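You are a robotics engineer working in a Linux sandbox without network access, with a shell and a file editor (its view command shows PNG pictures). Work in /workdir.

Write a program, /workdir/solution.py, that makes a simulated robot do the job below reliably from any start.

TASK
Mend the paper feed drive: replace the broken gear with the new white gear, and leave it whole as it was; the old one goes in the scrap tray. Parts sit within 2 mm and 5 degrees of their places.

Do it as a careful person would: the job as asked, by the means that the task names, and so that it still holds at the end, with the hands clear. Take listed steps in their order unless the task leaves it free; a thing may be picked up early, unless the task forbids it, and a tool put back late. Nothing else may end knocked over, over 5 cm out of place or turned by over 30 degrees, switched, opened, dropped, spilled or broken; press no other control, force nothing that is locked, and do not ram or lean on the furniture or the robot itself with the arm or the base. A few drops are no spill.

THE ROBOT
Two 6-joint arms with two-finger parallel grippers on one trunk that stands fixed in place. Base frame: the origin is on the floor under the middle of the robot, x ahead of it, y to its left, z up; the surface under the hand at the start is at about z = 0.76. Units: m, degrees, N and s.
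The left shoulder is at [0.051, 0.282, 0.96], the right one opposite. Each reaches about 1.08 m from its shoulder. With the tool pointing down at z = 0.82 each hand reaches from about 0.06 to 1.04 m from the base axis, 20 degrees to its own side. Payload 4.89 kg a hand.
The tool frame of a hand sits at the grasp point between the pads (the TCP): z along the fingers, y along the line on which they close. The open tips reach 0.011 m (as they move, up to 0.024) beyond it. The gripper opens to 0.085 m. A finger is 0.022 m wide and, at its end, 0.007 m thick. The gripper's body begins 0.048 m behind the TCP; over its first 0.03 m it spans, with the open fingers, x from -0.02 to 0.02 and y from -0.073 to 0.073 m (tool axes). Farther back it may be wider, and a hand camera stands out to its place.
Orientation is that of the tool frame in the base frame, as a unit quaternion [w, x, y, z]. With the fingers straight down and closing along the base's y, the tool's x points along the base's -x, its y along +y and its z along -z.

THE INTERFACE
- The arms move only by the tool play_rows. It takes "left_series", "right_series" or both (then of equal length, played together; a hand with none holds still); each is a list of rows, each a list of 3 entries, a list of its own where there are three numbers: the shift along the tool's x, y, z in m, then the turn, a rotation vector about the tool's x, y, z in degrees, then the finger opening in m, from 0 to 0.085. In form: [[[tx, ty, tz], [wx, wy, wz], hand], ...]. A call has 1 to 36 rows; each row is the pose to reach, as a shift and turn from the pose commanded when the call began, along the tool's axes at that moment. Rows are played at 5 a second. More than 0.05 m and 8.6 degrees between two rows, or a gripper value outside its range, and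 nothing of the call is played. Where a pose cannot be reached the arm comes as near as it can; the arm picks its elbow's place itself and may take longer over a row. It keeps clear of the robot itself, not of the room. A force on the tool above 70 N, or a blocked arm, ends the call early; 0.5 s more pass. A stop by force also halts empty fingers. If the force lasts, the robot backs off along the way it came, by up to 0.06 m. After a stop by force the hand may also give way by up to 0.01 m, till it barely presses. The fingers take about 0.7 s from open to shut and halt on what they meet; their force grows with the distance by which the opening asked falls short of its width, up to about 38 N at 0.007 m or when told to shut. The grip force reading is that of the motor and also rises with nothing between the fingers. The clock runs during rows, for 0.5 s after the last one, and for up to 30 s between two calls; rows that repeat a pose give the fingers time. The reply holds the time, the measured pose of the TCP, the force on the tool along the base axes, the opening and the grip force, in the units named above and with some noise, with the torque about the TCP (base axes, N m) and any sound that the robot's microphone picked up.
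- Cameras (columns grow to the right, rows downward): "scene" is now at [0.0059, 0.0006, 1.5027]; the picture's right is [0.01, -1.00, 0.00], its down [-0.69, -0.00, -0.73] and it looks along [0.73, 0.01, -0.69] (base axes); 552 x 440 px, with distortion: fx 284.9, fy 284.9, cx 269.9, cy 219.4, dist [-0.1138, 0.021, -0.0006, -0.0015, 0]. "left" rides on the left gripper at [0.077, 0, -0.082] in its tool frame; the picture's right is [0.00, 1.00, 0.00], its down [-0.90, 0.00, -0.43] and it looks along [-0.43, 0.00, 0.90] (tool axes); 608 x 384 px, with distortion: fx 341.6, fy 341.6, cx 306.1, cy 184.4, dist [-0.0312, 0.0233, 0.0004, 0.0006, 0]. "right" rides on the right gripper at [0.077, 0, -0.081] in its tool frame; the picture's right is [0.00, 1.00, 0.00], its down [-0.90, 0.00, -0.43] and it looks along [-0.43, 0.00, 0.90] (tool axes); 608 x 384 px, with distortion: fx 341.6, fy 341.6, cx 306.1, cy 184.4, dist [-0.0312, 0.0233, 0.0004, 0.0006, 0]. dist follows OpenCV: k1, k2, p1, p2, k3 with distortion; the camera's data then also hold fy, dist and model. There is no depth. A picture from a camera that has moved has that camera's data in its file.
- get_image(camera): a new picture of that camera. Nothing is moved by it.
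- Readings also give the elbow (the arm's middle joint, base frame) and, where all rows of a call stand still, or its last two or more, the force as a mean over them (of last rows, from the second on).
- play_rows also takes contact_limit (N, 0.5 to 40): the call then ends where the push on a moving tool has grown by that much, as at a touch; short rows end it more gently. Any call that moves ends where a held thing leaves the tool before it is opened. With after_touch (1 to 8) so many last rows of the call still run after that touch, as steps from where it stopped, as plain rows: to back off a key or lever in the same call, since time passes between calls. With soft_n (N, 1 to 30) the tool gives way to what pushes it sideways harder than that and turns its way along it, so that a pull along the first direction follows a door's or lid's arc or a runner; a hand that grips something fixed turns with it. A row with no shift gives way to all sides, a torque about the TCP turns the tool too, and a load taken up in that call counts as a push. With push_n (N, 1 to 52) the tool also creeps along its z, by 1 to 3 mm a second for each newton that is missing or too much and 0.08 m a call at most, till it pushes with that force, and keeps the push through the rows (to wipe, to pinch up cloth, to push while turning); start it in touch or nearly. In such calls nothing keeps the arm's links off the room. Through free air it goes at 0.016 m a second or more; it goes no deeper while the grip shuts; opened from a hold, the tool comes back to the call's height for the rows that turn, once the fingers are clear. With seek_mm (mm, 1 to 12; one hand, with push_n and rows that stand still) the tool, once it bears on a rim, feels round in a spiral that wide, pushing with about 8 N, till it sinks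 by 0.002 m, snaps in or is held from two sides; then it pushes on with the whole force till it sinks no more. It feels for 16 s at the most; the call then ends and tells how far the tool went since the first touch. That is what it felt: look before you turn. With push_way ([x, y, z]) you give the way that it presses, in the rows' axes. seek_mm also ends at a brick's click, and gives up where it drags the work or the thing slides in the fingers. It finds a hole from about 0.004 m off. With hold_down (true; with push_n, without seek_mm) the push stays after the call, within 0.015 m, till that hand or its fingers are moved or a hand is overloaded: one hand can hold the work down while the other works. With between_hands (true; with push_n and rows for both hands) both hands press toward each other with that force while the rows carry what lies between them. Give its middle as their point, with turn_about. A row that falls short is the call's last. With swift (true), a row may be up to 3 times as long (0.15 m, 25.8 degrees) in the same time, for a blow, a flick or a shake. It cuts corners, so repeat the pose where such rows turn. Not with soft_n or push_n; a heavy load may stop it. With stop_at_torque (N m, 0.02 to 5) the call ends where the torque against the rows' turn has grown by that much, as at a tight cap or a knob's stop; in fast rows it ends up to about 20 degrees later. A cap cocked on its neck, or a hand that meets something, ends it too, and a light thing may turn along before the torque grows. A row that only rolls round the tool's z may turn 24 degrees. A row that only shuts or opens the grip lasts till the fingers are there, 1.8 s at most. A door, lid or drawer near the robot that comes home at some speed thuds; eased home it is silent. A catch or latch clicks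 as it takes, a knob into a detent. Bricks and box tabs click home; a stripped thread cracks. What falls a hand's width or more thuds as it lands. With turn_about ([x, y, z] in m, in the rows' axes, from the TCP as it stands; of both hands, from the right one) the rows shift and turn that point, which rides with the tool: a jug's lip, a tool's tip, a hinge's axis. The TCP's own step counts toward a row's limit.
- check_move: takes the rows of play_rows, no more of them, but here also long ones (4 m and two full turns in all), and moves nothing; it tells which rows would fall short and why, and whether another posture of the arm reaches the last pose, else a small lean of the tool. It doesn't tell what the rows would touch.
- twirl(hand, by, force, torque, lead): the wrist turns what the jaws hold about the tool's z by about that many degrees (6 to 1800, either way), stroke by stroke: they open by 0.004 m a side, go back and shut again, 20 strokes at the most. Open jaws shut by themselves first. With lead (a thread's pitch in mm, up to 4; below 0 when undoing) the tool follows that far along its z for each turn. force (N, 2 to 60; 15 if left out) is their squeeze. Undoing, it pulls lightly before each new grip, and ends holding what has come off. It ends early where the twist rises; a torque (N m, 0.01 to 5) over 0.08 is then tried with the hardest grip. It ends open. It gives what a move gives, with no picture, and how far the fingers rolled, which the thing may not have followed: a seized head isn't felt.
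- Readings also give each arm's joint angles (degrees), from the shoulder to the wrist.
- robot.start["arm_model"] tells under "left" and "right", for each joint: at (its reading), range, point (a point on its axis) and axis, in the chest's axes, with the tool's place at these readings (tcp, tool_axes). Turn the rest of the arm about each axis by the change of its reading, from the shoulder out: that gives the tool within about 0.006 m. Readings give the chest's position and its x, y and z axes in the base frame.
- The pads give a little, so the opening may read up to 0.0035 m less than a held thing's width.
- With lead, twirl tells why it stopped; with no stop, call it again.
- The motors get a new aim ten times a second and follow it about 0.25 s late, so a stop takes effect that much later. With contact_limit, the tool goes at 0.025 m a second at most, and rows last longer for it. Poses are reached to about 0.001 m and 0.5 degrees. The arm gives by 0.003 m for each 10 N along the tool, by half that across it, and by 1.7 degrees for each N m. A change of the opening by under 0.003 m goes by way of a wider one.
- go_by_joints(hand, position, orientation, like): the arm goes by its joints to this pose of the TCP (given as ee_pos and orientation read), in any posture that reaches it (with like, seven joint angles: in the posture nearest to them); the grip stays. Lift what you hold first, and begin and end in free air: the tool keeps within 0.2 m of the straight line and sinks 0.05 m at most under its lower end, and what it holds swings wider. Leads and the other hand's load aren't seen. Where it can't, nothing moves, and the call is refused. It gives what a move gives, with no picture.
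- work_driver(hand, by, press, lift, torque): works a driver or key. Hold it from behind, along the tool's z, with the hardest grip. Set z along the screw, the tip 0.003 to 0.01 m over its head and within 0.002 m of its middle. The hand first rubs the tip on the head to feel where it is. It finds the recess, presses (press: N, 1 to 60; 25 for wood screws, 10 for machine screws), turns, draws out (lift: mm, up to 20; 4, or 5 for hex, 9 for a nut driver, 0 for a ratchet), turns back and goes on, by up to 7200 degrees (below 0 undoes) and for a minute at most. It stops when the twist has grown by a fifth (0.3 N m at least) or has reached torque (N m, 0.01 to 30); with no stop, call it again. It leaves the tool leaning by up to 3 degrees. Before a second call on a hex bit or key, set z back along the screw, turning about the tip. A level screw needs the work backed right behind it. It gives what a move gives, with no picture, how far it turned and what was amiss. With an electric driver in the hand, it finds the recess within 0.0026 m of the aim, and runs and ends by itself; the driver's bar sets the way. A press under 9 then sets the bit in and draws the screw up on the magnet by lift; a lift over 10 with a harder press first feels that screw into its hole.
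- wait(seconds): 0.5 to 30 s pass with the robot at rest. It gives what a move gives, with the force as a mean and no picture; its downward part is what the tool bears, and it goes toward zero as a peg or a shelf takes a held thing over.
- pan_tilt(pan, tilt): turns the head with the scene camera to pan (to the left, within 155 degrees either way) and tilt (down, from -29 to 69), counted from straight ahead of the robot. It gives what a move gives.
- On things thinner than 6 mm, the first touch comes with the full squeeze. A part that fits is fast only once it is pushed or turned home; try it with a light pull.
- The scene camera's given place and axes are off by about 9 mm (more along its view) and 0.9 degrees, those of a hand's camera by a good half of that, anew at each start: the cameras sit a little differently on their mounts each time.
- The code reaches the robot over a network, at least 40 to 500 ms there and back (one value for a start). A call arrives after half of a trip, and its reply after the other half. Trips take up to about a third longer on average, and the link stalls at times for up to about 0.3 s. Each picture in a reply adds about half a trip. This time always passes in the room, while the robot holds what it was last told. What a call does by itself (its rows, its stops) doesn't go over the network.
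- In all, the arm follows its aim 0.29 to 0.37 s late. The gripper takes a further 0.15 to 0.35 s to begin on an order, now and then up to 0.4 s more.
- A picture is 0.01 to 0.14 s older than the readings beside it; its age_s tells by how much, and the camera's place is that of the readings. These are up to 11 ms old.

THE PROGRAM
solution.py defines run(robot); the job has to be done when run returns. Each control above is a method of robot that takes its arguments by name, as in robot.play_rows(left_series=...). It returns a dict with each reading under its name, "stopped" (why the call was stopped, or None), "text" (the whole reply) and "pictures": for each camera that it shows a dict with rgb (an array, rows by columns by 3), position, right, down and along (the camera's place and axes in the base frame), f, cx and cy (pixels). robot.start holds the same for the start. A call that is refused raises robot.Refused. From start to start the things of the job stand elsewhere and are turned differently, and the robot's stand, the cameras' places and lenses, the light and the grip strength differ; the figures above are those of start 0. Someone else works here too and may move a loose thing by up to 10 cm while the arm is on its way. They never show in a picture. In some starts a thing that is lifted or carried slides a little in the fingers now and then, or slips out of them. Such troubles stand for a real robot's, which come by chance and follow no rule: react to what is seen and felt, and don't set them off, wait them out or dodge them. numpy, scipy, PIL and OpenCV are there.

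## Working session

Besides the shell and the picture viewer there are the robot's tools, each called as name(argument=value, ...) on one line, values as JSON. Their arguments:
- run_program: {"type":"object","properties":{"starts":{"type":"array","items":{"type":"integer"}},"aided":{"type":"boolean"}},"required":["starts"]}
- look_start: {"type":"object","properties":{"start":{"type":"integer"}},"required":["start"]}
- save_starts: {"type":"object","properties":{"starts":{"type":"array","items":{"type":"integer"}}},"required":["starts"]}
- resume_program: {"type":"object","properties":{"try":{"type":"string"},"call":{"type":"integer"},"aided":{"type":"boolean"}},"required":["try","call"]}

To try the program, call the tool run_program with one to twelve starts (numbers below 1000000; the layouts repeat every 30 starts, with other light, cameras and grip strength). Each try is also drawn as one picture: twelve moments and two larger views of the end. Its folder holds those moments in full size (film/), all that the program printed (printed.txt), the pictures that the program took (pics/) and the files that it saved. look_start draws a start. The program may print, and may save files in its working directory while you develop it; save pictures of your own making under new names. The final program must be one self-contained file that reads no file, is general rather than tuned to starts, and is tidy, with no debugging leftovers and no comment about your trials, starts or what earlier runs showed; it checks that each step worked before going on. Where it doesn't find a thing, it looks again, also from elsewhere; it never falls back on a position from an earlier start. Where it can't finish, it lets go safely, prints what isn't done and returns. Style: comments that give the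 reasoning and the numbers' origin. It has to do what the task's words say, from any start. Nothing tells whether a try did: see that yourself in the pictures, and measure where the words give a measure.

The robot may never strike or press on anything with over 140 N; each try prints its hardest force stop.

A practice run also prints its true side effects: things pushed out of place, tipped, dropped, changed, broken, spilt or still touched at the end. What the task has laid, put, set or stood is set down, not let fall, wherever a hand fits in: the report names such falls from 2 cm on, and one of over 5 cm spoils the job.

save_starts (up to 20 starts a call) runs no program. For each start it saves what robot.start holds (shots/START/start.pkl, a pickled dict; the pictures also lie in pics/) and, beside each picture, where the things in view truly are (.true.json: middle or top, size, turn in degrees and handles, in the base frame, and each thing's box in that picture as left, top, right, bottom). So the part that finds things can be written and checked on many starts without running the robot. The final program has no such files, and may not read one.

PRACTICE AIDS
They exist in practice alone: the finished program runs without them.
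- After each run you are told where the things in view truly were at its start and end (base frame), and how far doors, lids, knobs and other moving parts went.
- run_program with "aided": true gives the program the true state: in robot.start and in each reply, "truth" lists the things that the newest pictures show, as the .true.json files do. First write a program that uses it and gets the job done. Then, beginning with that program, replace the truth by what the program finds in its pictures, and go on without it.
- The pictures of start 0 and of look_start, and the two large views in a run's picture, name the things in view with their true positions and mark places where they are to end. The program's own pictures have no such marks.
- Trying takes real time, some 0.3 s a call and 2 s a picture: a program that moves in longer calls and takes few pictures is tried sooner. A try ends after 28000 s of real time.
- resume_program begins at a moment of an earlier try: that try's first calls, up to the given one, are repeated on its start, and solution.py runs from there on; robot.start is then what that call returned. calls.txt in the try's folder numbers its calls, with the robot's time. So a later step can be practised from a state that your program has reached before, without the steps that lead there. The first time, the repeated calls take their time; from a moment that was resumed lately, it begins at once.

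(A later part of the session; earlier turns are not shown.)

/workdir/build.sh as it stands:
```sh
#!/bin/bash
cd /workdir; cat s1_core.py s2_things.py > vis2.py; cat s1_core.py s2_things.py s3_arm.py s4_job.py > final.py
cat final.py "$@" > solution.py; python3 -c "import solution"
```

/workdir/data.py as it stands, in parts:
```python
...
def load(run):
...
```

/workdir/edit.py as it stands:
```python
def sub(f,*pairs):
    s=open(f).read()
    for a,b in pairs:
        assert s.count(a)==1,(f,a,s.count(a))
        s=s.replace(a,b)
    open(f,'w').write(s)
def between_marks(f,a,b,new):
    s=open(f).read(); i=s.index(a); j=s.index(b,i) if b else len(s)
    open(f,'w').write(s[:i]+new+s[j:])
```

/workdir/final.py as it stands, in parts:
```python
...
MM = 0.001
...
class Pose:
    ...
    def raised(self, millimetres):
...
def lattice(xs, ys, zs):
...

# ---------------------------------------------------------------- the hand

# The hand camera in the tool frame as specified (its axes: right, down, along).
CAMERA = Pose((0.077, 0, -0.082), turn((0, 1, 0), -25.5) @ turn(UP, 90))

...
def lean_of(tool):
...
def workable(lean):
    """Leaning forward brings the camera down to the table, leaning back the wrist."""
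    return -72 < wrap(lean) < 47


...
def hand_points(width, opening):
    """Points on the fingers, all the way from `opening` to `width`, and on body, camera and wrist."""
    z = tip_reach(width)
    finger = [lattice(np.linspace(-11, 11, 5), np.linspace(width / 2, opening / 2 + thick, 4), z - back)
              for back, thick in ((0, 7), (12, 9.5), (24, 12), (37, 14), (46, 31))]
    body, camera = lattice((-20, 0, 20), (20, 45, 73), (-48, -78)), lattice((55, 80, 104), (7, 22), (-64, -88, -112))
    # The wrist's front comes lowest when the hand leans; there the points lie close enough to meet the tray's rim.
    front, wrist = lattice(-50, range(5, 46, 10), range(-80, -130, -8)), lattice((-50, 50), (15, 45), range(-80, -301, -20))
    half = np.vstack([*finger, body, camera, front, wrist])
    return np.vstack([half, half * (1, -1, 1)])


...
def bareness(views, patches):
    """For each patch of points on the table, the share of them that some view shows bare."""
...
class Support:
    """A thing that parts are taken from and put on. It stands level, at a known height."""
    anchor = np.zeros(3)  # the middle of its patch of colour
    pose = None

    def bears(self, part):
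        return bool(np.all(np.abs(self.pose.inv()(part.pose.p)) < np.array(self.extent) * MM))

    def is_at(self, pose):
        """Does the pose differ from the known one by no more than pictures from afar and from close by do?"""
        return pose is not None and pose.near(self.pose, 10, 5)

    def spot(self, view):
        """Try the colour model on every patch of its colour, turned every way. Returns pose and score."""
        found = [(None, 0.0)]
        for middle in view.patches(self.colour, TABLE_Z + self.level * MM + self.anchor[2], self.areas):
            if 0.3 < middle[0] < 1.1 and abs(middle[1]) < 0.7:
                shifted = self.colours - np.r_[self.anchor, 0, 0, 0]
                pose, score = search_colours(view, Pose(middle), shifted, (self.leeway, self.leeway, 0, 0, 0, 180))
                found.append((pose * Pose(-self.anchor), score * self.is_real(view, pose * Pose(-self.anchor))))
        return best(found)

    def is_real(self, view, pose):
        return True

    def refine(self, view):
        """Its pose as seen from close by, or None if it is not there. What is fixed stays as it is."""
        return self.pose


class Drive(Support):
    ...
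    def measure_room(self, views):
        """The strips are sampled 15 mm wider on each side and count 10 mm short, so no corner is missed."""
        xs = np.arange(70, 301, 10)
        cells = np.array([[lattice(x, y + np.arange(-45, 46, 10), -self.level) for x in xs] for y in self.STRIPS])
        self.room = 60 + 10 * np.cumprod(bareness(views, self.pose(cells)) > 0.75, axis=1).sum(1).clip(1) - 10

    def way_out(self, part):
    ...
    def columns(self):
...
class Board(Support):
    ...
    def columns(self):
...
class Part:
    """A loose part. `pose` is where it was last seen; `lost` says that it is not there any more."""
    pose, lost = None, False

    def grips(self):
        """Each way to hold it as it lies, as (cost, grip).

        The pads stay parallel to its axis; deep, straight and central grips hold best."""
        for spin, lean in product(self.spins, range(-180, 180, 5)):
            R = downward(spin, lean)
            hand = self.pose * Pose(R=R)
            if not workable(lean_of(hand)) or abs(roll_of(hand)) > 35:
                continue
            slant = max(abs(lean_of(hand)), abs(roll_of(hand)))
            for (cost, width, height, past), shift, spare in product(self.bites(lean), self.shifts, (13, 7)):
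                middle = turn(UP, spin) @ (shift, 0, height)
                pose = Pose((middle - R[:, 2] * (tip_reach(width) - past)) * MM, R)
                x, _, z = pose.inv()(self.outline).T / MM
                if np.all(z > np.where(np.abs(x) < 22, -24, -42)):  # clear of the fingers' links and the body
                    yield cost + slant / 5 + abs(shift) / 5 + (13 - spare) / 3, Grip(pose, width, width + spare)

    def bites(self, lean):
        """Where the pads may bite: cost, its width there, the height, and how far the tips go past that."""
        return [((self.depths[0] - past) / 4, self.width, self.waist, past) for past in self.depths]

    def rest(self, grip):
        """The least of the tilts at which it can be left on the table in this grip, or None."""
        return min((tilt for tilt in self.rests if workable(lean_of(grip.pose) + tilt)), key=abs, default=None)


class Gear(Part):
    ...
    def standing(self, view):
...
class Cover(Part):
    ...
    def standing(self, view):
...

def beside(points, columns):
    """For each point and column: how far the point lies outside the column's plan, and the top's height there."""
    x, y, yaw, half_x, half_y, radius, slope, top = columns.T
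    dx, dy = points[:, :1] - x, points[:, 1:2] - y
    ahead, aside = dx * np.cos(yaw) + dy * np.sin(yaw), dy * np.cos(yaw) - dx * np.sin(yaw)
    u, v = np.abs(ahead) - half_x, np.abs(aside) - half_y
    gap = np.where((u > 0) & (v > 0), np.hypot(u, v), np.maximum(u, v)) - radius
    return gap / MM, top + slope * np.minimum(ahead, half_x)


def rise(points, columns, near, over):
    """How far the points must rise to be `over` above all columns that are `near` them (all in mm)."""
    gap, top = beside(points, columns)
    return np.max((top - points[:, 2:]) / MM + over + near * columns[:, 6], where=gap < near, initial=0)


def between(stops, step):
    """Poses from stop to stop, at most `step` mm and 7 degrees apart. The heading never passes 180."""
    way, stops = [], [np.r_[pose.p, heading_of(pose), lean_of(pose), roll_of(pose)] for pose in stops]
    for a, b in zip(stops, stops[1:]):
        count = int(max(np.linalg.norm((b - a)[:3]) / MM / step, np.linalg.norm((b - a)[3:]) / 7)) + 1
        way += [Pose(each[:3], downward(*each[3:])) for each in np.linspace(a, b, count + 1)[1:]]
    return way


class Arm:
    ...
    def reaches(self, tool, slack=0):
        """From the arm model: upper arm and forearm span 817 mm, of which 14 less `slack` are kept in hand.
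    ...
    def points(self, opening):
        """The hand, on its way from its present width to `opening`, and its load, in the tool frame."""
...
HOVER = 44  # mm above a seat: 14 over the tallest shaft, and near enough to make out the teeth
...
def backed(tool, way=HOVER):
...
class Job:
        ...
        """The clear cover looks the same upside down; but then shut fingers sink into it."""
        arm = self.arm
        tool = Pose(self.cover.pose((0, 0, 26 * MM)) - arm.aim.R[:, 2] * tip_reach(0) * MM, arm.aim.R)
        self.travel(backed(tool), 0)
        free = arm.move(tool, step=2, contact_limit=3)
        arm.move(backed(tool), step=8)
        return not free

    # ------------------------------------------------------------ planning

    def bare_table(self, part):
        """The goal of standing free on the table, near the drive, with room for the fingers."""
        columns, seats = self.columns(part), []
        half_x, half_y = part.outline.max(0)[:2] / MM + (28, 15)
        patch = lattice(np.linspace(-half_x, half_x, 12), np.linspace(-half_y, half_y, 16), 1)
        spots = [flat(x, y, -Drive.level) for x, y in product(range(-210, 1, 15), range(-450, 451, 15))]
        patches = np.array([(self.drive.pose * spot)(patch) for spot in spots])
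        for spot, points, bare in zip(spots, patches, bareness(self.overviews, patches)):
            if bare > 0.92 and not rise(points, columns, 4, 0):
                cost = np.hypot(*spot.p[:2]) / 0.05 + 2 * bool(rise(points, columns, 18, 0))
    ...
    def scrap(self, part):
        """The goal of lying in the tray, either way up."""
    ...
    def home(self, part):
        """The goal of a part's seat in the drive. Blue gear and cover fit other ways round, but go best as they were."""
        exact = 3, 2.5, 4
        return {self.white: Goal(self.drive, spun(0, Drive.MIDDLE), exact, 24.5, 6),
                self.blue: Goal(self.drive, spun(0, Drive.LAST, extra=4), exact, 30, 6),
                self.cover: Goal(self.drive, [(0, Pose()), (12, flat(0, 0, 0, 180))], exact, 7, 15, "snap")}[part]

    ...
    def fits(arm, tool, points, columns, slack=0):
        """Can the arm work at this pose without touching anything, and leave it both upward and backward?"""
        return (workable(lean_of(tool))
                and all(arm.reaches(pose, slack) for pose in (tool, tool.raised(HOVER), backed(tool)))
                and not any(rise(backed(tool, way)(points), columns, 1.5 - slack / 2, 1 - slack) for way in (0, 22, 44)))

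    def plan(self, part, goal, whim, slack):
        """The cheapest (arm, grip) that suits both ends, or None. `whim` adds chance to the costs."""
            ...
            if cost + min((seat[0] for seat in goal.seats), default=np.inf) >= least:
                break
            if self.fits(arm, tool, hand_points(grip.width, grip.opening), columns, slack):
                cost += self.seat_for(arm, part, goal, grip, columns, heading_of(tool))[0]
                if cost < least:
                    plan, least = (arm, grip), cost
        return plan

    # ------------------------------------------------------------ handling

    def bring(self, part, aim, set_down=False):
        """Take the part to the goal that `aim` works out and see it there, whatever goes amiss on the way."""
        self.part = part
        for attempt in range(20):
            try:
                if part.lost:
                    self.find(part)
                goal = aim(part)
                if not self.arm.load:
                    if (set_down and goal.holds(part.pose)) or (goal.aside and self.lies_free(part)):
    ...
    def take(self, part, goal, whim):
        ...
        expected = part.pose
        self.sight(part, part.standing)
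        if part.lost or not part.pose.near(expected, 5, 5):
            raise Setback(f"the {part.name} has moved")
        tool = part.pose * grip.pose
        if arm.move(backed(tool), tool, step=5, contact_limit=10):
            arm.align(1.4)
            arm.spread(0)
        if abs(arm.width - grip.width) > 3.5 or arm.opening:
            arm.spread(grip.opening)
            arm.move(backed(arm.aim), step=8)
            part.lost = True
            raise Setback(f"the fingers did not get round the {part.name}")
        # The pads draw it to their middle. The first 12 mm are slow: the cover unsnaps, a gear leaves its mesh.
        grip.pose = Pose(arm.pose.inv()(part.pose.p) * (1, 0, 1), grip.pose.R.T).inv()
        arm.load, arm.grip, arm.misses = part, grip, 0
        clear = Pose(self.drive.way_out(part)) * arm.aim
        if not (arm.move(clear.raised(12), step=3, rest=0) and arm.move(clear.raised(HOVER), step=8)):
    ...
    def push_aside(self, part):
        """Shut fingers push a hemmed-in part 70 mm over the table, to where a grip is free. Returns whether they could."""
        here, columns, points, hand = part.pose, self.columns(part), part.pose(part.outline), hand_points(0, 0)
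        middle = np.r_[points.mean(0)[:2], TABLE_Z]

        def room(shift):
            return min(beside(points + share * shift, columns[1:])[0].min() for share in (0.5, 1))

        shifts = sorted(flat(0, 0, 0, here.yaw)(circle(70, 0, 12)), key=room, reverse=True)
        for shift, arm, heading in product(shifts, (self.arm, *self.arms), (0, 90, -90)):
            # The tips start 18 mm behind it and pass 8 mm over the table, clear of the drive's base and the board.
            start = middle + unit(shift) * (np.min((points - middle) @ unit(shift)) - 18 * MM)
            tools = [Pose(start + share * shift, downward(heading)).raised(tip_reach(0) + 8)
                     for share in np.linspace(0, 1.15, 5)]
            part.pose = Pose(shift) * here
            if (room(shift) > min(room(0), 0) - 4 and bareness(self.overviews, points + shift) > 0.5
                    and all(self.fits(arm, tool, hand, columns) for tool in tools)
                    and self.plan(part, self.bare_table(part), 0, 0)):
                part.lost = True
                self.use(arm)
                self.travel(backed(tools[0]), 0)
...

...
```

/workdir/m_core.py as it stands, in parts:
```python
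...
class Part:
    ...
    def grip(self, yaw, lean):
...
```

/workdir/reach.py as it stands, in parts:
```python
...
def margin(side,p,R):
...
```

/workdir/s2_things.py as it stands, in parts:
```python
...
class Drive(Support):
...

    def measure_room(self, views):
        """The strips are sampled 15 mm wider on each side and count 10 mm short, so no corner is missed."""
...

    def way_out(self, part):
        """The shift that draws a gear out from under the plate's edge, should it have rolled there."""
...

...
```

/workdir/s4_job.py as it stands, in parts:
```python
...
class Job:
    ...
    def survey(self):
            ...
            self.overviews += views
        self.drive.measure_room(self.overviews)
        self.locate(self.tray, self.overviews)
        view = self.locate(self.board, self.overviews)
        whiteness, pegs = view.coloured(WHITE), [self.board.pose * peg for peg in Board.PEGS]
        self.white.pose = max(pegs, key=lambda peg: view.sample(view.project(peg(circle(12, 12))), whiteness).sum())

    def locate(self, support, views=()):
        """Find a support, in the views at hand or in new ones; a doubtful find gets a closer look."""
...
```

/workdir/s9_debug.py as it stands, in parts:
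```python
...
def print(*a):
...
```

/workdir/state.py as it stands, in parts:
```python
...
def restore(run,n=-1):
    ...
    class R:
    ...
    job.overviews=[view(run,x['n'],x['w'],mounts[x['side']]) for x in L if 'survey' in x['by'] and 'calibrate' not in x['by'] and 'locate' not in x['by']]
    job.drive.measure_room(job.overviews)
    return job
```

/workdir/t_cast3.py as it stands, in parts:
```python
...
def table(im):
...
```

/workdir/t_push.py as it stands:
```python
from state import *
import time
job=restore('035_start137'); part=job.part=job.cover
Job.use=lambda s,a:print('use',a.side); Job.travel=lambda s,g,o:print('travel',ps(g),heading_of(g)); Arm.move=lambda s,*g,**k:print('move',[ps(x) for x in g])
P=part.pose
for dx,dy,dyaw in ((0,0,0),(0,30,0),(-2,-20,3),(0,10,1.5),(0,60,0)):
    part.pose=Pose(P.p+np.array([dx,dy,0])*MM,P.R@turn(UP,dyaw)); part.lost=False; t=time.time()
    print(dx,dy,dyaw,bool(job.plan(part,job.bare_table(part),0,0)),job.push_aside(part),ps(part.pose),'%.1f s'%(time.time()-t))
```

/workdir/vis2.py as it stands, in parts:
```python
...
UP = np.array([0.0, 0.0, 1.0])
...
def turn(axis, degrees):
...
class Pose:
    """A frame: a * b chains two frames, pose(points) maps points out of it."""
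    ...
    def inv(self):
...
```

```bash
cd /workdir; cat > p17.py <<'E'
from edit import *
between_marks('s3_arm.py','def beside(','def between(','''def beside(points, columns):
    """For each point and column: how far (mm) the point is outside the column's plan, and how far along its x (m)."""
    x, y, yaw, half_x, half_y, radius, _, _ = columns.T
    dx, dy = points[:, :1] - x, points[:, 1:2] - y
    ahead, aside = dx * np.cos(yaw) + dy * np.sin(yaw), dy * np.cos(yaw) - dx * np.sin(yaw)
    u, v = np.abs(ahead) - half_x, np.abs(aside) - half_y
    return (np.where((u > 0) & (v > 0), np.hypot(u, v), np.maximum(u, v)) - radius) / MM, ahead


def rise(points, columns, near, over):
    """How far the points must rise to be `over` above all columns that are nearer than `near` (all in mm)."""
    (gap, ahead), (half_x, _, _, slope, top) = beside(points, columns), columns.T[3:]
    top = top + slope * np.minimum(ahead + near * MM, half_x)
    return np.max((top - points[:, 2:]) / MM + over, where=gap < near, initial=0)


''')
sub('s1_core.py',
('''    front, wrist = lattice(-50, range(5, 46, 10), range(-80, -130, -8)), lattice((-50, 50), (15, 45), range(-80, -301, -20))
    half = np.vstack([*finger, body, camera, front, wrist])
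''','''    front = lattice(-50, range(5, 46, 10), range(-80, -130, -8))
    half = np.vstack([*finger, body, camera, front, lattice((-50, 50), (15, 45), range(-80, -301, -20))])
'''),
('''# ---------------------------------------------------------------- the hand

''','''# ---------------------------------------------------------------- the hand
# Fingers and body have their specified sizes; links, camera and wrist are measured, with a margin.

'''),
('''    """Leaning forward brings the camera down to the table, leaning back the wrist."""''',
 '''    """Leaning forward brings the camera down to the table, leaning back the wrist; these are the limits."""'''))
sub('s2_things.py',
('''        self.room = 60 + 10 * np.cumprod(bareness(views, self.pose(cells)) > 0.75, axis=1).sum(1).clip(1) - 10
''','''        bare_run = np.cumprod(bareness(views, self.pose(cells)) > 0.75, axis=1).sum(1)
        self.room = np.maximum(60, 50 + 10 * bare_run)
'''),
('''    """A thing that parts are taken from and put on. It stands level, at a known height."""
''','''    """A thing that parts are taken from and put on. It stands level, its frame `level` mm over the table.

    What lies within `extent` (mm) of that frame is on it; it looks the same turned by `symmetry` degrees.
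    It is sought within `leeway` (mm) of patches of its `colour` that have its `areas` (mm2), and counts as
    found where its `colours` correlate with the picture by `sure`, which other things do not reach."""
'''),
('''    """A loose part. `pose` is where it was last seen; `lost` says that it is not there any more."""
''','''    """A loose part. `pose` is where it was last seen; `lost` says that it is not there any more.

    The pads may take it from its `spins` (degrees), `shifts` beside its middle and `depths` past its
    `waist` (mm); `rests` are the tilts at which it can be left standing."""
'''))
sub('s4_job.py',
('''        """The goal of a part's seat in the drive. Blue gear and cover fit other ways round, but go best as they were."""
''','''        """The goal of a part's seat in the drive. Blue gear and cover go back turned as they were, if they can.

        A part that sits at all sits true; one that does not is off by more than `exact`, as are no pictures."""
'''.replace("A part that sits at all sits true; one that does not is off by more than `exact`, as are no pictures.","Shafts and posts hold a part true, so `exact` only has to allow for the pictures' error.")),
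('''        return (workable(lean_of(tool))
                and all(arm.reaches(pose, slack) for pose in (tool, tool.raised(HOVER), backed(tool)))
                and not any(rise(backed(tool, way)(points), columns, 1.5 - slack / 2, 1 - slack) for way in (0, 22, 44)))
''','''        approach = (backed(tool, way) for way in (0, HOVER / 2, HOVER))
        return (workable(lean_of(tool))
                and all(arm.reaches(pose, slack) for pose in (tool, tool.raised(HOVER), backed(tool)))
                and not any(rise(pose(points), columns, 1.5 - slack / 2, 1 - slack) for pose in approach))
'''),
('''        """Shut fingers push a hemmed-in part 70 mm over the table, to where a grip is free. Returns whether they could."""
''','''        """Shut fingers push a hemmed-in part to where a grip is free. Returns whether they could.

        A push of 70 mm takes an end of the cover out from beside the drive."""
'''),
('''        if abs(arm.width - grip.width) > 3.5 or arm.opening:
''','''        if abs(arm.width - grip.width) > 3.5 or arm.opening:  # the pads give by 3.5 mm at most
'''),
('''    # ------------------------------------------------------------ planning

''','''    # ------------------------------------------------------------ planning
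    # Costs only rank choices: one unit is about 5 degrees of slant, 45 of turn or 50 mm of way.

'''),
('''    # ------------------------------------------------------------ handling

''','''    # ------------------------------------------------------------ handling
    # Contact limits of 3 to 10 N stand clear of the force reading's noise of about 1 N, and harm no gear.

'''))
E
python3 p17.py; ./build.sh s9_debug.py s9_move.py; awk 'length>120{print FILENAME":"FNR": "length": "$0}' final.py; python3 t_push.py | grep -v 'move\|travel\|use'; sed -n '/def home/,/def seat_for(/p' s4_job.py
```

```text
0 0 0 False True [762.2 -97.5 759.8] yaw -1.6 tilt 1.4 3.0 s
0 30 0 True True [762.2 -67.5 759.8] yaw -1.6 tilt 1.4 4.0 s
-2 -20 3 True True [ 763.9 -117.5  759.8] yaw 1.4 tilt 1.4 1.7 s
0 10 1.5 False True [764.1 -87.5 759.8] yaw -0.1 tilt 1.4 3.2 s
0 60 0 True True [727.5 -27.1 759.8] yaw -1.6 tilt 1.4 0.8 s
    def home(self, part):
        """The goal of a part's seat in the drive. Blue gear and cover go back turned as they were, if they can.

        Shafts and posts hold a part true, so `exact` only has to allow for the pictures' error."""
        exact = 3, 2.5, 4
        return {self.white: Goal(self.drive, spun(0, Drive.MIDDLE), exact, 24.5, 6),
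                self.blue: Goal(self.drive, spun(0, Drive.LAST, extra=4), exact, 30, 6),
                self.cover: Goal(self.drive, [(0, Pose()), (12, flat(0, 0, 0, 180))], exact, 7, 15, "snap")}[part]

    def seat_for(self, arm, part, goal, grip, columns, heading, slack=0):
```

run_program(starts=[143,144,145,146,147,148], aided=true)

```text
start 143: the program ran to its end; ended at 339 s after 149 calls; force stops 0; side effects: none; picture: runs/038_start143/film.png
truly, at the start (base frame, m): black gear middle [0.89, -0.057, 0.81], turned -90.0 degrees; white gear middle [0.758, 0.107, 0.777], turned -99.0 degrees; blue gear middle [0.89, -0.112, 0.816], turned -90.0 degrees; clear gear cover middle [0.89, -0.08, 0.82], turned -90.0 degrees; broken gear middle [0.89, -0.084, 0.814], turned -90.0 degrees; scrap tray top [0.878, -0.343, 0.764], turned -94.0 degrees; gear peg board middle [0.801, 0.138, 0.768], turned -99.0 degrees; scrap tray middle [0.878, -0.343, 0.772], turned -94.0 degrees
truly, at the end (base frame, m): black gear middle [0.89, -0.057, 0.81], turned -90.0 degrees; white gear middle [0.89, -0.083, 0.814], turned -101.0 degrees; blue gear middle [0.89, -0.112, 0.816], turned -101.0 degrees; clear gear cover middle [0.89, -0.08, 0.82], turned -90.0 degrees; broken gear middle [0.879, -0.341, 0.775], turned -95.0 degrees; scrap tray top [0.878, -0.343, 0.764], turned -94.0 degrees

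start 144: the program ran to its end; ended at 301 s after 142 calls; force stops 0; side effects: none; picture: runs/038_start144/film.png
truly, at the start (base frame, m): black gear middle [0.79, -0.007, 0.81], turned -90.0 degrees; white gear middle [0.698, 0.126, 0.777], turned -51.0 degrees; blue gear middle [0.79, -0.062, 0.816], turned -90.0 degrees; clear gear cover middle [0.79, -0.03, 0.82], turned -90.0 degrees; broken gear middle [0.79, -0.034, 0.814], turned -90.0 degrees; scrap tray top [0.676, -0.235, 0.764], turned -104.0 degrees; scrap tray middle [0.676, -0.235, 0.772], turned -104.0 degrees; gear peg board middle [0.704, 0.18, 0.768], turned -51.0 degrees
truly, at the end (base frame, m): black gear middle [0.79, -0.007, 0.81], turned -90.0 degrees; white gear middle [0.79, -0.033, 0.814], turned -50.0 degrees; blue gear middle [0.79, -0.063, 0.816], turned -90.0 degrees; clear gear cover middle [0.79, -0.03, 0.82], turned -90.0 degrees; broken gear middle [0.676, -0.235, 0.775], turned 179.0 degrees; scrap tray top [0.676, -0.235, 0.764], turned -104.0 degrees; scrap tray middle [0.676, -0.235, 0.772], turned -104.0 degrees

start 145: the program ran to its end; ended at 1052 s after 317 calls; force stops 0; side effects: none; picture: runs/038_start145/film.png
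truly, at the start (base frame, m): black gear middle [0.84, 0.093, 0.81], turned -90.0 degrees; white gear middle [0.725, 0.303, 0.777], turned -113.0 degrees; blue gear middle [0.84, 0.038, 0.816], turned -90.0 degrees; clear gear cover middle [0.84, 0.07, 0.82], turned -90.0 degrees; broken gear middle [0.84, 0.066, 0.814], turned -90.0 degrees; scrap tray top [0.736, 0.066, 0.767], turned -22.0 degrees; gear peg board middle [0.775, 0.323, 0.768], turned -113.0 degrees; scrap tray middle [0.736, 0.066, 0.775], turned -22.0 degrees
truly, at the end (base frame, m): black gear middle [0.84, 0.093, 0.81], turned -90.0 degrees; white gear middle [0.724, 0.303, 0.777], turned -113.0 degrees; blue gear middle [0.794, 0.274, 0.779], turned -8.0 degrees; clear gear cover middle [0.692, -0.066, 0.778], turned -89.0 degrees; broken gear middle [0.796, -0.095, 0.771], turned -146.0 degrees; scrap tray top [0.736, 0.066, 0.767], turned -22.0 degrees
Stopping, because the broken gear would not go to its place. Not done: scrap the broken gear, fit the white gear, refit the blue gear, refit the cover, check the scrap tray.

start 146: the program ran to its end; ended at 349 s after 157 calls; force stops 0; side effects: none; picture: runs/038_start146/film.png
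truly, at the start (base frame, m): black gear middle [0.84, 0.043, 0.81], turned -90.0 degrees; white gear middle [0.768, 0.211, 0.777], turned -88.0 degrees; blue gear middle [0.84, -0.012, 0.816], turned -90.0 degrees; clear gear cover middle [0.84, 0.02, 0.82], turned -90.0 degrees; broken gear middle [0.84, 0.016, 0.814], turned -90.0 degrees; scrap tray top [0.769, -0.177, 0.764], turned -87.0 degrees; scrap tray middle [0.769, -0.177, 0.772], turned -87.0 degrees; gear peg board middle [0.805, 0.25, 0.768], turned -88.0 degrees; printer module middle [0.958, -0.319, 0.779], turned 88.0 degrees; small module board middle [0.977, -0.319, 0.786], turned 88.0 degrees; printer module middle [0.959, -0.399, 0.779], turned 88.0 degrees; small module board middle [0.978, -0.4, 0.786], turned 88.0 degrees
truly, at the end (base frame, m): black gear middle [0.84, 0.043, 0.81], turned -90.0 degrees; white gear middle [0.84, 0.016, 0.814], turned -89.0 degrees; blue gear middle [0.84, -0.012, 0.816], turned -91.0 degrees; clear gear cover middle [0.84, 0.02, 0.82], turned -90.0 degrees; broken gear middle [0.769, -0.177, 0.775], turned -177.0 degrees; scrap tray top [0.769, -0.177, 0.764], turned -87.0 degrees

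start 147: the program ran to its end; ended at 293 s after 139 calls; force stops 0; side effects: none; picture: runs/038_start147/film.png
truly, at the start (base frame, m): black gear middle [0.84, -0.057, 0.81], turned -90.0 degrees; white gear middle [0.707, 0.052, 0.777], turned -76.0 degrees; blue gear middle [0.84, -0.112, 0.816], turned -90.0 degrees; clear gear cover middle [0.84, -0.08, 0.82], turned -90.0 degrees; broken gear middle [0.84, -0.084, 0.814], turned -90.0 degrees; scrap tray top [0.781, -0.371, 0.764], turned -123.0 degrees; gear peg board middle [0.734, 0.098, 0.768], turned -76.0 degrees
truly, at the end (base frame, m): black gear middle [0.84, -0.057, 0.81], turned -90.0 degrees; white gear middle [0.84, -0.083, 0.814], turned -77.0 degrees; blue gear middle [0.84, -0.112, 0.816], turned -90.0 degrees; clear gear cover middle [0.84, -0.08, 0.82], turned -90.0 degrees; broken gear middle [0.781, -0.372, 0.775], turned 177.0 degrees; scrap tray top [0.781, -0.371, 0.764], turned -123.0 degrees; scrap tray middle [0.781, -0.371, 0.772], turned -123.0 degrees

start 148: the program ran to its end; ended at 1051 s after 317 calls; force stops 0; side effects: none; picture: runs/038_start148/film.png
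truly, at the start (base frame, m): black gear middle [0.79, -0.007, 0.81], turned -90.0 degrees; white gear middle [0.682, 0.181, 0.777], turned -104.0 degrees; blue gear middle [0.79, -0.062, 0.816], turned -90.0 degrees; clear gear cover middle [0.79, -0.03, 0.82], turned -90.0 degrees; broken gear middle [0.79, -0.034, 0.814], turned -90.0 degrees; scrap tray top [0.828, -0.217, 0.764], turned -68.0 degrees; gear peg board middle [0.728, 0.208, 0.768], turned -104.0 degrees; scrap tray middle [0.828, -0.217, 0.772], turned -68.0 degrees; printer module middle [0.908, -0.369, 0.779], turned 88.0 degrees; small module board middle [0.927, -0.369, 0.786], turned 88.0 degrees; printer module middle [0.909, -0.449, 0.779], turned 88.0 degrees; small module board middle [0.928, -0.45, 0.786], turned 88.0 degrees
truly, at the end (base frame, m): black gear middle [0.79, -0.007, 0.81], turned -90.0 degrees; white gear middle [0.682, 0.181, 0.777], turned -104.0 degrees; blue gear middle [0.755, 0.162, 0.779], turned -179.0 degrees; clear gear cover middle [0.67, -0.03, 0.778], turned -90.0 degrees; broken gear middle [0.67, -0.151, 0.771], turned -119.0 degrees; scrap tray top [0.828, -0.217, 0.764], turned -68.0 degrees
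Stopping, because the broken gear would not go to its place. Not done: scrap the broken gear, fit the white gear, refit the blue gear, refit the cover, check the scrap tray.
```

```bash
cd /workdir; for s in 145 148; do grep -v '^    \|spot' runs/038_start$s/debug.txt | grep 'MOVED\|CAL\|broken' | head -14 | cut -c1-190; echo; done; grep 'holds_fast' runs/038*/debug.txt
```

```text
  CAL 4 [ 1.3  1.6  4.2 -0.2 -0.6 -0.3] [840.8  69.5 802.0] yaw -0.0 tilt 0.0 share 0.76 1.9s
  CAL 3 [ 0.7 -2.3  4.2 -0.1  0.3  0.1] [839.7  69.8 802.0] yaw 0.7 tilt 0.0 share 0.81 1.4s
## MOVED peg board [811.9 302.6 766.0] yaw -113.9 tilt 0.0
## MOVED scrap tray [795.3 104.7 764.0] yaw 70.8 tilt 0.0
PLAN broken gear none 6.9s
PLAN broken gear left h-89 Stand lean-0 roll0 rho0 [-0.0  0.0 23.9] w39/52 0.6s
  pic 21 standing broken gear [840.5  66.2 803.0] yaw 0.7 tilt 0.0 share 0.80 step [ 0.8  0.1 -0.0 -0.0  0.0 -0.0] err [ 0.5  0.2 -0.0] true tilt 0 yaw 0.0 0.2s
  pic 22 held broken gear [796.6 -96.3 804.9] yaw 1.0 tilt 0.7 share 0.93 step [ 0.3  0.2  1.8  0.4 -0.4  0.0] err [ 0.6 -0.4  0.9] true tilt 0 yaw -6.0 0.3s
  pic 23 placed broken gear [797.5 -95.9 760.7] yaw 1.0 tilt 0.5 share 0.89 step [ 0.2  0.5 -0.0  0.1  0.3  0.0] err [0.5 0.1 0.7] true tilt 0 yaw -6.0 0.2s
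PLAN broken gear none 17.2s
PLAN broken gear left h-89 Stand lean0 roll0 rho0 [-0.0  0.0 23.9] w39/52 0.6s
  pic 24 standing broken gear [797.7 -96.0 760.0] yaw 1.0 tilt 0.0 share 0.90 step [ 0.2 -0.1  0.0  0.0  0.0  0.0] err [ 0.7 -0.0 -0.0] true tilt 0 yaw -6.0 0.2s
  pic 25 held broken gear [797.3 -95.0 804.8] yaw 0.5 tilt 1.3 share 0.94 step [ 0.5  0.1  1.2  0.7 -1.4  0.0] err [ 0.0 -0.1  0.8] true tilt 1 yaw -7.0 0.4s
  pic 26 placed broken gear [797.1 -95.1 760.7] yaw 0.5 tilt 0.5 share 0.91 step [-0.0  0.4  0.4  0.9  0.2  0.0] err [ 0.1 -0.2  0.7] true tilt 0 yaw -7.0 0.2s

  CAL 4 [ 4.9  1.8 -6.8 -0.0  0.1 -0.0] [790.0 -30.5 802.0] yaw 0.1 tilt 0.0 share 0.83 1.8s
  CAL 4 [  1.2 -10.6  -1.8   0.4   0.3   0.1] [789.5 -29.7 802.0] yaw 0.3 tilt 0.0 share 0.75 1.9s
## MOVED peg board [781.3 180.1 766.0] yaw -3.9 tilt 0.0
## MOVED scrap tray [ 894.6 -190.6  764.0] yaw -166.2 tilt 0.0
PLAN broken gear none 7.5s
PLAN broken gear right h90 Stand lean-0 roll-0 rho0 [-0.0 -0.0 23.9] w39/52 0.6s
  pic 20 standing broken gear [789.5 -33.5 803.0] yaw 0.3 tilt 0.0 share 0.85 step [-0.0 -0.1 -0.0  0.0  0.0 -0.0] err [-0.5  0.5  0.0] true tilt 0 yaw 0.0 0.2s
  pic 21 held broken gear [ 670.2 -151.7  804.8] yaw 0.3 tilt 2.7 share 0.58 step [ 0.1 -1.3  1.6  0.9  2.6 -0.0] err [ 0.7 -0.9  1.8] true tilt 0 yaw 0.0 0.3s
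  pic 22 placed broken gear [ 669.8 -148.8  760.1] yaw 0.3 tilt 0.4 share 0.88 step [-0.6  1.4 -1.8 -0.6  0.0 -0.0] err [-0.2  0.3  0.1] true tilt 0 yaw 0.0 0.2s
PLAN broken gear none 15.2s
PLAN broken gear right h90 Stand lean0 roll0 rho0 [-0.0 -0.0 23.9] w39/52 0.5s
  pic 23 standing broken gear [ 669.8 -148.2  760.0] yaw 0.3 tilt 0.0 share 0.86 step [-0.0  0.6  0.0  0.0  0.0  0.0] err [-0.2  0.8  0.0] true tilt 0 yaw 0.0 0.2s
  pic 24 held broken gear [ 670.1 -151.9  806.0] yaw 0.3 tilt 4.1 share 0.55 step [-0.1 -1.8  2.0  0.8  4.3 -0.0] err [ 0.9 -1.0  2.0] true tilt 2 yaw 0.0 0.3s
  pic 25 placed broken gear [ 669.7 -148.9  760.1] yaw 0.2 tilt 0.4 share 0.89 step [-0.1  1.0 -2.9 -0.5  0.3 -0.0] err [-0.3  0.2  0.1] true tilt 0 yaw 0.0 0.2s

runs/038_start143/debug.txt:    127 r move holds_fast t297 3 [890.1 -80.6 834.7] h90 e [0.0 0.0 7.7] F [-2.5 -0.5 13.6] w54.3
runs/038_start143/debug.txt:    128 r move holds_fast t298 3 [890.1 -80.6 834.7] h90 e [0.0 0.0 7.1] F [-2.7 -0.6 12.9] w54.3
runs/038_start143/debug.txt:    129 r move holds_fast t300 3 [890.1 -80.6 834.7] h90 e [0.0 0.0 6.5] F [-3.3 -1.2 12.6] w54.3
runs/038_start143/debug.txt:    130 r move holds_fast t302 3 [890.1 -80.6 834.7] h90 e [0.0 0.0 5.9] F [-2.1 -1.2  9.2] w54.3
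runs/038_start143/debug.txt:    131 r move holds_fast t303 3 [890.1 -80.6 834.6] h90 e [0.0 0.0 5.2] F [-2.9 -1.5 11.3] w54.3
runs/038_start143/debug.txt:    132 r move holds_fast t305 3 [890.1 -80.6 834.7] h90 e [0.0 0.0 4.7] F [-2.0 -0.6  9.4] w54.3
runs/038_start143/debug.txt:    133 r move holds_fast t307 3 [890.1 -80.6 834.6] h90 e [0.0 0.0 4.0] F [-1.9 -1.1  8.2] w54.3
runs/038_start143/debug.txt:    134 r move holds_fast t308 3 [890.2 -80.6 834.6] h90 e [0.1 0.0 3.4] F [-6.6 -1.3  6.2] w54.3
runs/038_start143/debug.txt:    135 r move holds_fast t310 3 [890.2 -80.6 834.6] h90 e [0.1 0.0 2.8] F [-6.3 -1.4  7.2] w54.3
runs/038_start143/debug.txt:    136 r move holds_fast t311 3 [890.2 -80.6 834.6] h90 e [0.1 0.0 2.2] F [-6.9 -1.7  5.8] w54.3
runs/038_start143/debug.txt:    137 r move holds_fast t313 3 [890.1 -80.6 834.6] h90 e [0.0 0.0 1.6] F [-1.3 -1.2  2.7] w54.3
runs/038_start143/debug.txt:    138 r move holds_fast t315 3 [890.2 -80.6 834.6] h90 e [0.1 0.0 1.0] F [-5.1 -1.3  1.8] w54.3
runs/038_start143/debug.txt:    139 r move holds_fast t316 3 [890.2 -80.6 834.6] h90 e [0.1 0.0 0.4] F [-5.6 -0.7  2.0] w54.3
runs/038_start143/debug.txt:    140 r move holds_fast t318 3 [890.2 -80.6 834.6] h90 e [ 0.1  0.0 -0.2] F [-4.9 -1.0  0.4] w54.3
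runs/038_start143/debug.txt:    141 r move holds_fast t320 3 [890.2 -80.6 834.6] h90 e [ 0.1  0.0 -0.8] F [-5.2 -1.1  0.4] w54.3
runs/038_start143/debug.txt:    142 r move holds_fast t321 3 [890.2 -80.6 834.7] h90 e [ 0.1  0.0 -1.3] F [-5.1 -1.7 -2.5] w54.3
runs/038_start143/debug.txt:    143 r move holds_fast t323 3 [890.2 -80.6 834.7] h90 e [ 0.1  0.0 -1.9] F [-3.2  0.3 -2.5] w54.3
runs/038_start143/debug.txt:    144 r move holds_fast t324 3 [890.2 -80.6 834.7] h90 e [ 0.1  0.0 -2.5] F [-4.5 -0.8 -3.3] w54.3
runs/038_start143/debug.txt:## holds_fast True
runs/038_start144/debug.txt:    124 r move holds_fast t269 3 [790.0 -29.7 827.9] h90 e [0.0 0.0 7.3] F [-6.6  0.0 15.0] w54.4
runs/038_start144/debug.txt:    125 r move holds_fast t270 3 [790.0 -29.6 827.8] h90 e [0.0 0.1 6.6] F [ 1.8 -3.5 10.9] w54.4
runs/038_start144/debug.txt:    126 r move holds_fast t272 3 [790.0 -29.7 827.8] h90 e [0.0 0.0 6.0] F [-2.7 -2.3 10.2] w54.4
runs/038_start144/debug.txt:    127 r move holds_fast t273 3 [790.0 -29.7 827.8] h90 e [0.0 0.0 5.4] F [-6.8  1.4 13.3] w54.4
runs/038_start144/debug.txt:    128 r move holds_fast t275 3 [790.0 -29.6 827.8] h90 e [0.0 0.1 4.8] F [ 3.4 -3.8  7.1] w54.4
runs/038_start144/debug.txt:    129 r move holds_fast t276 3 [790.0 -29.7 827.7] h90 e [0.0 0.0 4.1] F [-7.0  0.8 11.1] w54.4
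runs/038_start144/debug.txt:    130 r move holds_fast t278 3 [790.0 -29.7 827.7] h90 e [0.0 0.0 3.5] F [-3.4 -1.6  8.1] w54.4
runs/038_start144/debug.txt:    131 r move holds_fast t279 3 [790.0 -29.6 827.7] h90 e [0.0 0.1 2.9] F [ 1.8 -1.6  3.8] w54.4
runs/038_start144/debug.txt:    132 r move holds_fast t281 3 [790.0 -29.7 827.7] h90 e [0.0 0.0 2.3] F [-6.4  2.1  7.6] w54.4
runs/038_start144/debug.txt:    133 r move holds_fast t282 3 [790.0 -29.7 827.7] h90 e [0.0 0.0 1.7] F [-2.7 -1.0  4.5] w54.4
runs/038_start144/debug.txt:    134 r move holds_fast t284 3 [790.0 -29.6 827.6] h90 e [0.0 0.1 1.0] F [ 5.0 -2.0  0.1] w54.4
runs/038_start144/debug.txt:    135 r move holds_fast t285 3 [790.0 -29.7 827.6] h90 e [0.0 0.0 0.4] F [-3.3  1.3  3.9] w54.4
runs/038_start144/debug.txt:    136 r move holds_fast t287 3 [790.0 -29.7 827.6] h90 e [ 0.0  0.0 -0.2] F [-5.2  2.0  2.3] w54.4
runs/038_start144/debug.txt:    137 r move holds_fast t288 3 [790.0 -29.7 827.6] h90 e [ 0.0  0.0 -0.8] F [ 3.1 -1.8 -3.5] w54.4
runs/038_start144/debug.txt:## holds_fast True
runs/038_start146/debug.txt:    138 l move holds_fast t312 3 [840.0  21.4 828.9] h-90 e [-0.1 -0.1  7.2] F [-7.1 -2.1  9.6] w54.5
runs/038_start146/debug.txt:    139 l move holds_fast t314 3 [839.9  21.4 828.9] h-90 e [-0.2 -0.1  6.6] F [-3.4 -3.8  8.3] w54.5
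runs/038_start146/debug.txt:    140 l move holds_fast t315 3 [839.9  21.4 828.8] h-90 e [-0.2 -0.1  5.9] F [-3.5 -3.0  9.4] w54.5
runs/038_start146/debug.txt:    141 l move holds_fast t317 3 [839.9  21.4 828.8] h-90 e [-0.2 -0.1  5.3] F [ 1.8 -3.6  5.7] w54.5
runs/038_start146/debug.txt:    142 l move holds_fast t318 3 [839.9  21.4 828.8] h-90 e [-0.2 -0.1  4.7] F [-3.0 -0.7  5.2] w54.5
runs/038_start146/debug.txt:    143 l move holds_fast t320 3 [839.9  21.4 828.9] h-90 e [-0.2 -0.1  4.2] F [-2.4 -1.9  6.2] w54.5
runs/038_start146/debug.txt:    144 l move holds_fast t321 3 [839.9  21.4 828.9] h-90 e [-0.2 -0.1  3.6] F [-3.4 -0.3  4.5] w54.5
runs/038_start146/debug.txt:    145 l move holds_fast t323 3 [839.9  21.4 828.9] h-90 e [-0.2 -0.1  3.0] F [-2.7 -0.5  4.4] w54.5
runs/038_start146/debug.txt:    146 l move holds_fast t324 3 [839.9  21.4 828.9] h-90 e [-0.2 -0.1  2.4] F [-2.7 -1.1  3.5] w54.5
runs/038_start146/debug.txt:    147 l move holds_fast t326 3 [839.9  21.4 828.9] h-90 e [-0.2 -0.1  1.8] F [-2.7 -1.1  1.4] w54.5
runs/038_start146/debug.txt:    148 l move holds_fast t327 3 [839.9  21.4 828.9] h-90 e [-0.2 -0.1  1.2] F [-3.3 -0.9  1.9] w54.5
runs/038_start146/debug.txt:    149 l move holds_fast t329 3 [839.9  21.4 828.9] h-90 e [-0.2 -0.1  0.6] F [-2.3 -0.8  0.1] w54.5
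runs/038_start146/debug.txt:    150 l move holds_fast t330 3 [839.9  21.4 829.0] h-90 e [-0.2 -0.1  0.1] F [ 1.9 -0.8 -1.7] w54.5
runs/038_start146/debug.txt:    151 l move holds_fast t332 3 [839.9  21.4 829.0] h-90 e [-0.2 -0.1 -0.5] F [ 1.6  0.1 -2.1] w54.5
runs/038_start146/debug.txt:    152 l move holds_fast t333 3 [839.9  21.3 829.0] h-90 e [-0.2 -0.2 -1.1] F [ 2.2 -0.1 -6.2] w54.5
runs/038_start146/debug.txt:## holds_fast True
runs/038_start147/debug.txt:    120 r move holds_fast t261 3 [840.0 -80.2 828.2] h90 e [ 0.3 -0.5  7.2] F [ 1.4 -1.5 12.1] w54.4
runs/038_start147/debug.txt:    121 r move holds_fast t262 3 [840.0 -80.2 828.2] h90 e [ 0.3 -0.5  6.6] F [ 0.1 -1.8 11.8] w54.4
runs/038_start147/debug.txt:    122 r move holds_fast t263 3 [840.0 -80.2 828.2] h90 e [ 0.3 -0.5  6.0] F [ 0.3 -2.0  9.2] w54.4
runs/038_start147/debug.txt:    123 r move holds_fast t265 3 [840.0 -80.2 828.2] h90 e [ 0.3 -0.5  5.4] F [ 1.3 -2.3  9.0] w54.4
runs/038_start147/debug.txt:    124 r move holds_fast t266 3 [840.0 -80.2 828.2] h90 e [ 0.3 -0.5  4.8] F [ 1.1 -1.0  6.5] w54.4
runs/038_start147/debug.txt:    125 r move holds_fast t268 3 [840.0 -80.2 828.2] h90 e [ 0.3 -0.5  4.2] F [ 1.4 -1.7  6.5] w54.4
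runs/038_start147/debug.txt:    126 r move holds_fast t269 3 [840.0 -80.2 828.2] h90 e [ 0.3 -0.5  3.6] F [ 0.7 -1.0  5.8] w54.4
runs/038_start147/debug.txt:    127 r move holds_fast t270 3 [840.0 -80.2 828.2] h90 e [ 0.3 -0.5  3.0] F [ 2.2 -0.1  2.9] w54.4
runs/038_start147/debug.txt:    128 r move holds_fast t272 3 [840.0 -80.2 828.2] h90 e [ 0.3 -0.5  2.4] F [3.5 0.1 3.8] w54.4
runs/038_start147/debug.txt:    129 r move holds_fast t273 3 [840.0 -80.2 828.2] h90 e [ 0.3 -0.5  1.8] F [ 2.5 -1.8  4.2] w54.4
runs/038_start147/debug.txt:    130 r move holds_fast t274 3 [840.0 -80.2 828.2] h90 e [ 0.3 -0.5  1.2] F [ 2.3 -0.5  2.2] w54.4
runs/038_start147/debug.txt:    131 r move holds_fast t276 3 [840.0 -80.2 828.2] h90 e [ 0.3 -0.5  0.6] F [ 3.2 -0.6  0.6] w54.4
runs/038_start147/debug.txt:    132 r move holds_fast t277 3 [840.0 -80.2 828.2] h90 e [ 0.3 -0.5  0.0] F [ 4.1 -0.5  0.7] w54.4
runs/038_start147/debug.txt:    133 r move holds_fast t278 3 [840.0 -80.2 828.3] h90 e [ 0.3 -0.5 -0.5] F [ 5.1 -0.9 -1.8] w54.4
runs/038_start147/debug.txt:    134 r move holds_fast t280 3 [840.0 -80.2 828.3] h90 e [ 0.3 -0.5 -1.1] F [ 3.6 -0.2 -4.0] w54.4
runs/038_start147/debug.txt:## holds_fast True
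```

```bash
cd /workdir; cat > t_tray.py <<'E'
from state import *
import time,sys
rng=np.random.default_rng(1); seen=set(); tot=bad=0
runs=[d[5:] for d in sorted(glob.glob('runs/03[01]*')+glob.glob('runs/029*')+glob.glob('runs/032*')+glob.glob('runs/025*'))]
for run in runs:
    lay=int(run.split('start')[1])%30
    if lay in seen or lay%2!=int(sys.argv[1]): continue
    L=pickle.load(open(f'runs/{run}/log.pkl','rb'))
    ns=[i for i,e in enumerate(L) if 'broken gear' in e['after'] and 'take' in e['by']]
    if not ns: continue
    seen.add(lay); job=restore(run,ns[0]); job.part=job.broken; P=job.tray.pose; out=[]
    foot=lattice(np.linspace(-55,55,8),np.linspace(-70,70,10),-4); old=np.array(job.tray.columns())
    others=np.array([c for t in (job.board,job.cover) for c in t.columns()]+job.drive.columns()[:3])
    k=0
    for _ in range(200):
        a=rng.uniform(0,6.28); d=rng.uniform(40,100); Q=Pose(P.p+np.array([np.cos(a),np.sin(a),0])*d*MM,P.R@turn(UP,rng.uniform(-15,15)))
        pts=Q(foot); ok=np.maximum(bareness(job.overviews,pts[:,None]),beside(pts,old)[0].min(1)<25)
        if ok.mean()<0.93 or beside(pts,others)[0].min()<0: continue
        job.tray.pose=Q; t=time.time(); goal=job.scrap(job.broken); plan=job.plan(job.broken,goal,0,0); tot+=1; k+=1
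        if not plan: bad+=1; out.append(((job.drive.pose.inv()(Q.p)[:2]/MM).round().tolist(),round(time.time()-t)))
        if k==12: break
    print(lay,run,'drive',job.drive.pose.p[:2]/MM,'tray',job.drive.pose.inv()(P.p)[:2]/MM,k,out,flush=True)
print(bad,tot)
E
./build.sh; (python3 t_tray.py 0 > c0.txt 2>&1 & python3 t_tray.py 1 > c1.txt 2>&1; wait); cat c0.txt c1.txt
```

```text
8 025_start68 drive [740.5 119.1] tray [ -15.5 -232.0] 12 []
10 025_start70 drive [740.0  20.7] tray [ -96.9 -211.6] 12 []
12 025_start72 drive [839.7 -80.9] tray [-89.9  25.7] 12 []
14 025_start74 drive [890.4 -80.0] tray [ -76.2 -204.1] 12 []
6 029_start96 drive [789.8 118.9] tray [ -44.0 -135.1] 12 []
20 030_start110 drive [740.2  69.6] tray [ -16.5 -233.9] 12 []
22 030_start112 drive [789.7 -30.4] tray [ -63.1 -204.0] 12 []
24 030_start114 drive [789.5 -30.3] tray [-114.6 -204.1] 12 []
26 030_start116 drive [841.0  19.1] tray [ -69.7 -197.9] 12 []
28 030_start118 drive [790.4 -29.5] tray [  39.8 -185.8] 12 [([106.0, -182.0], 10), ([86.0, -174.0], 15), ([110.0, -183.0], 12), ([89.0, -174.0], 9), ([85.0, -173.0], 10), ([122.0, -226.0], 10), ([123.0, -164.0], 9)]
0 030_start120 drive [789.6  20.2] tray [ -70.3 -264.0] 12 []
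2 031_start122 drive [840.2 -30.4] tray [ -54.4 -294.4] 12 []
4 031_start124 drive [839.5 -30.0] tray [-102.2  -10.6] 12 []
16 032_start136 drive [790.0  19.5] tray [ -90.7 -254.9] 12 []
18 032_start138 drive [840.1 -29.4] tray [ -41.9 -268.5] 12 []
7 180
9 025_start69 drive [840.6  19.8] tray [-113.8   25.9] 12 []
15 025_start75 drive [739.6 -30.1] tray [ -93.8 -150.0] 12 []
17 025_start77 drive [840.6 -30.2] tray [ -59.4 -269.3] 12 []
7 029_start97 drive [839.7 120.4] tray [ -31.4 -223.1] 12 []
21 030_start111 drive [740.7 -29.8] tray [ -74.7 -221.8] 12 []
23 030_start113 drive [889.9 -79.4] tray [ -15.5 -262.5] 12 []
25 030_start115 drive [839.1  69.3] tray [-101.5   -3.2] 12 []
27 030_start117 drive [839.6 -79.9] tray [ -61.1 -288.8] 12 []
29 030_start119 drive [840.3 -29.6] tray [ -72.3 -193.8] 12 []
1 030_start121 drive [740.5 119.5] tray [ -91.0 -260.9] 12 []
3 031_start123 drive [790.8 119.8] tray [-95.6  -1.6] 12 []
5 031_start125 drive [790.1 -30.4] tray [ -96.3 -259.8] 12 []
11 031_start131 drive [790.7  69.9] tray [ -32.8 -297.2] 12 []
13 032_start133 drive [839.3 119.7] tray [-104.7 -180.7] 12 []
19 032_start139 drive [789.7  19.5] tray [-104.8  -75.9] 12 []
0 180
```

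```bash
cd /workdir; cat > p18.py <<'E'
from edit import *
between_marks('s2_things.py','    def measure_room(','    def way_out(','''    def measure_room(self, views, tray):
        """The strips are sampled 15 mm wider on each side and count 10 mm short, so no corner is missed.

        What the tray hides, up to 20 mm round it, is table too."""
        cells = self.pose([[lattice(x, y + np.arange(-45, 46, 10), -self.level) for x in range(70, 301, 10)]
                           for y in self.STRIPS])
        hidden = np.all(np.abs(tray.pose.inv()(cells)) < np.array((70, 85, 10)) * MM, axis=-1)
        bare = np.maximum(bareness(views, cells[..., None, :]), hidden).mean(-1) > 0.75
        self.room = np.maximum(60, 50 + 10 * np.cumprod(bare, axis=1).sum(1))

''')
sub('s4_job.py',('''        self.drive.measure_room(self.overviews)
        self.locate(self.tray, self.overviews)
''','''        self.locate(self.tray, self.overviews)
        self.drive.measure_room(self.overviews, self.tray)
'''))
sub('state.py',('measure_room(job.overviews)','measure_room(job.overviews,job.tray)'))
sub('t_tray.py',('lay%2!=int(sys.argv[1])','str(lay) not in sys.argv[1:]'),("print(lay,run,","print(job.drive.room);print(lay,run,"))
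E
python3 p18.py; ./build.sh s9_debug.py; python3 t_tray.py 28 8 23 20
```

```text
[170 140  60  60  60  60  60  60 290 290 290 290  90  90  80  80  70  70  60  60  60  60  60  60  60]
8 025_start68 drive [740.5 119.1] tray [ -15.5 -232.0] 12 []
[200 160  60  60  60  60  60  60 290 290 100  90  80  80  60  60  60  60 270  60  60  60  60  60  60]
20 030_start110 drive [740.2  69.6] tray [ -16.5 -233.9] 12 []
[ 60 110  60  60  60  60  60  60 290 290 290 290  60  60  60  60  60  60  60  60  60  60  60  60  60]
23 030_start113 drive [889.9 -79.4] tray [ -15.5 -262.5] 12 []
[210 180  60  60  60  60  60  60 290 290 290  90  90  90  90  80  80  80  80  60  60  60  60  60  60]
28 030_start118 drive [790.4 -29.5] tray [  39.8 -185.8] 12 []
0 48
```

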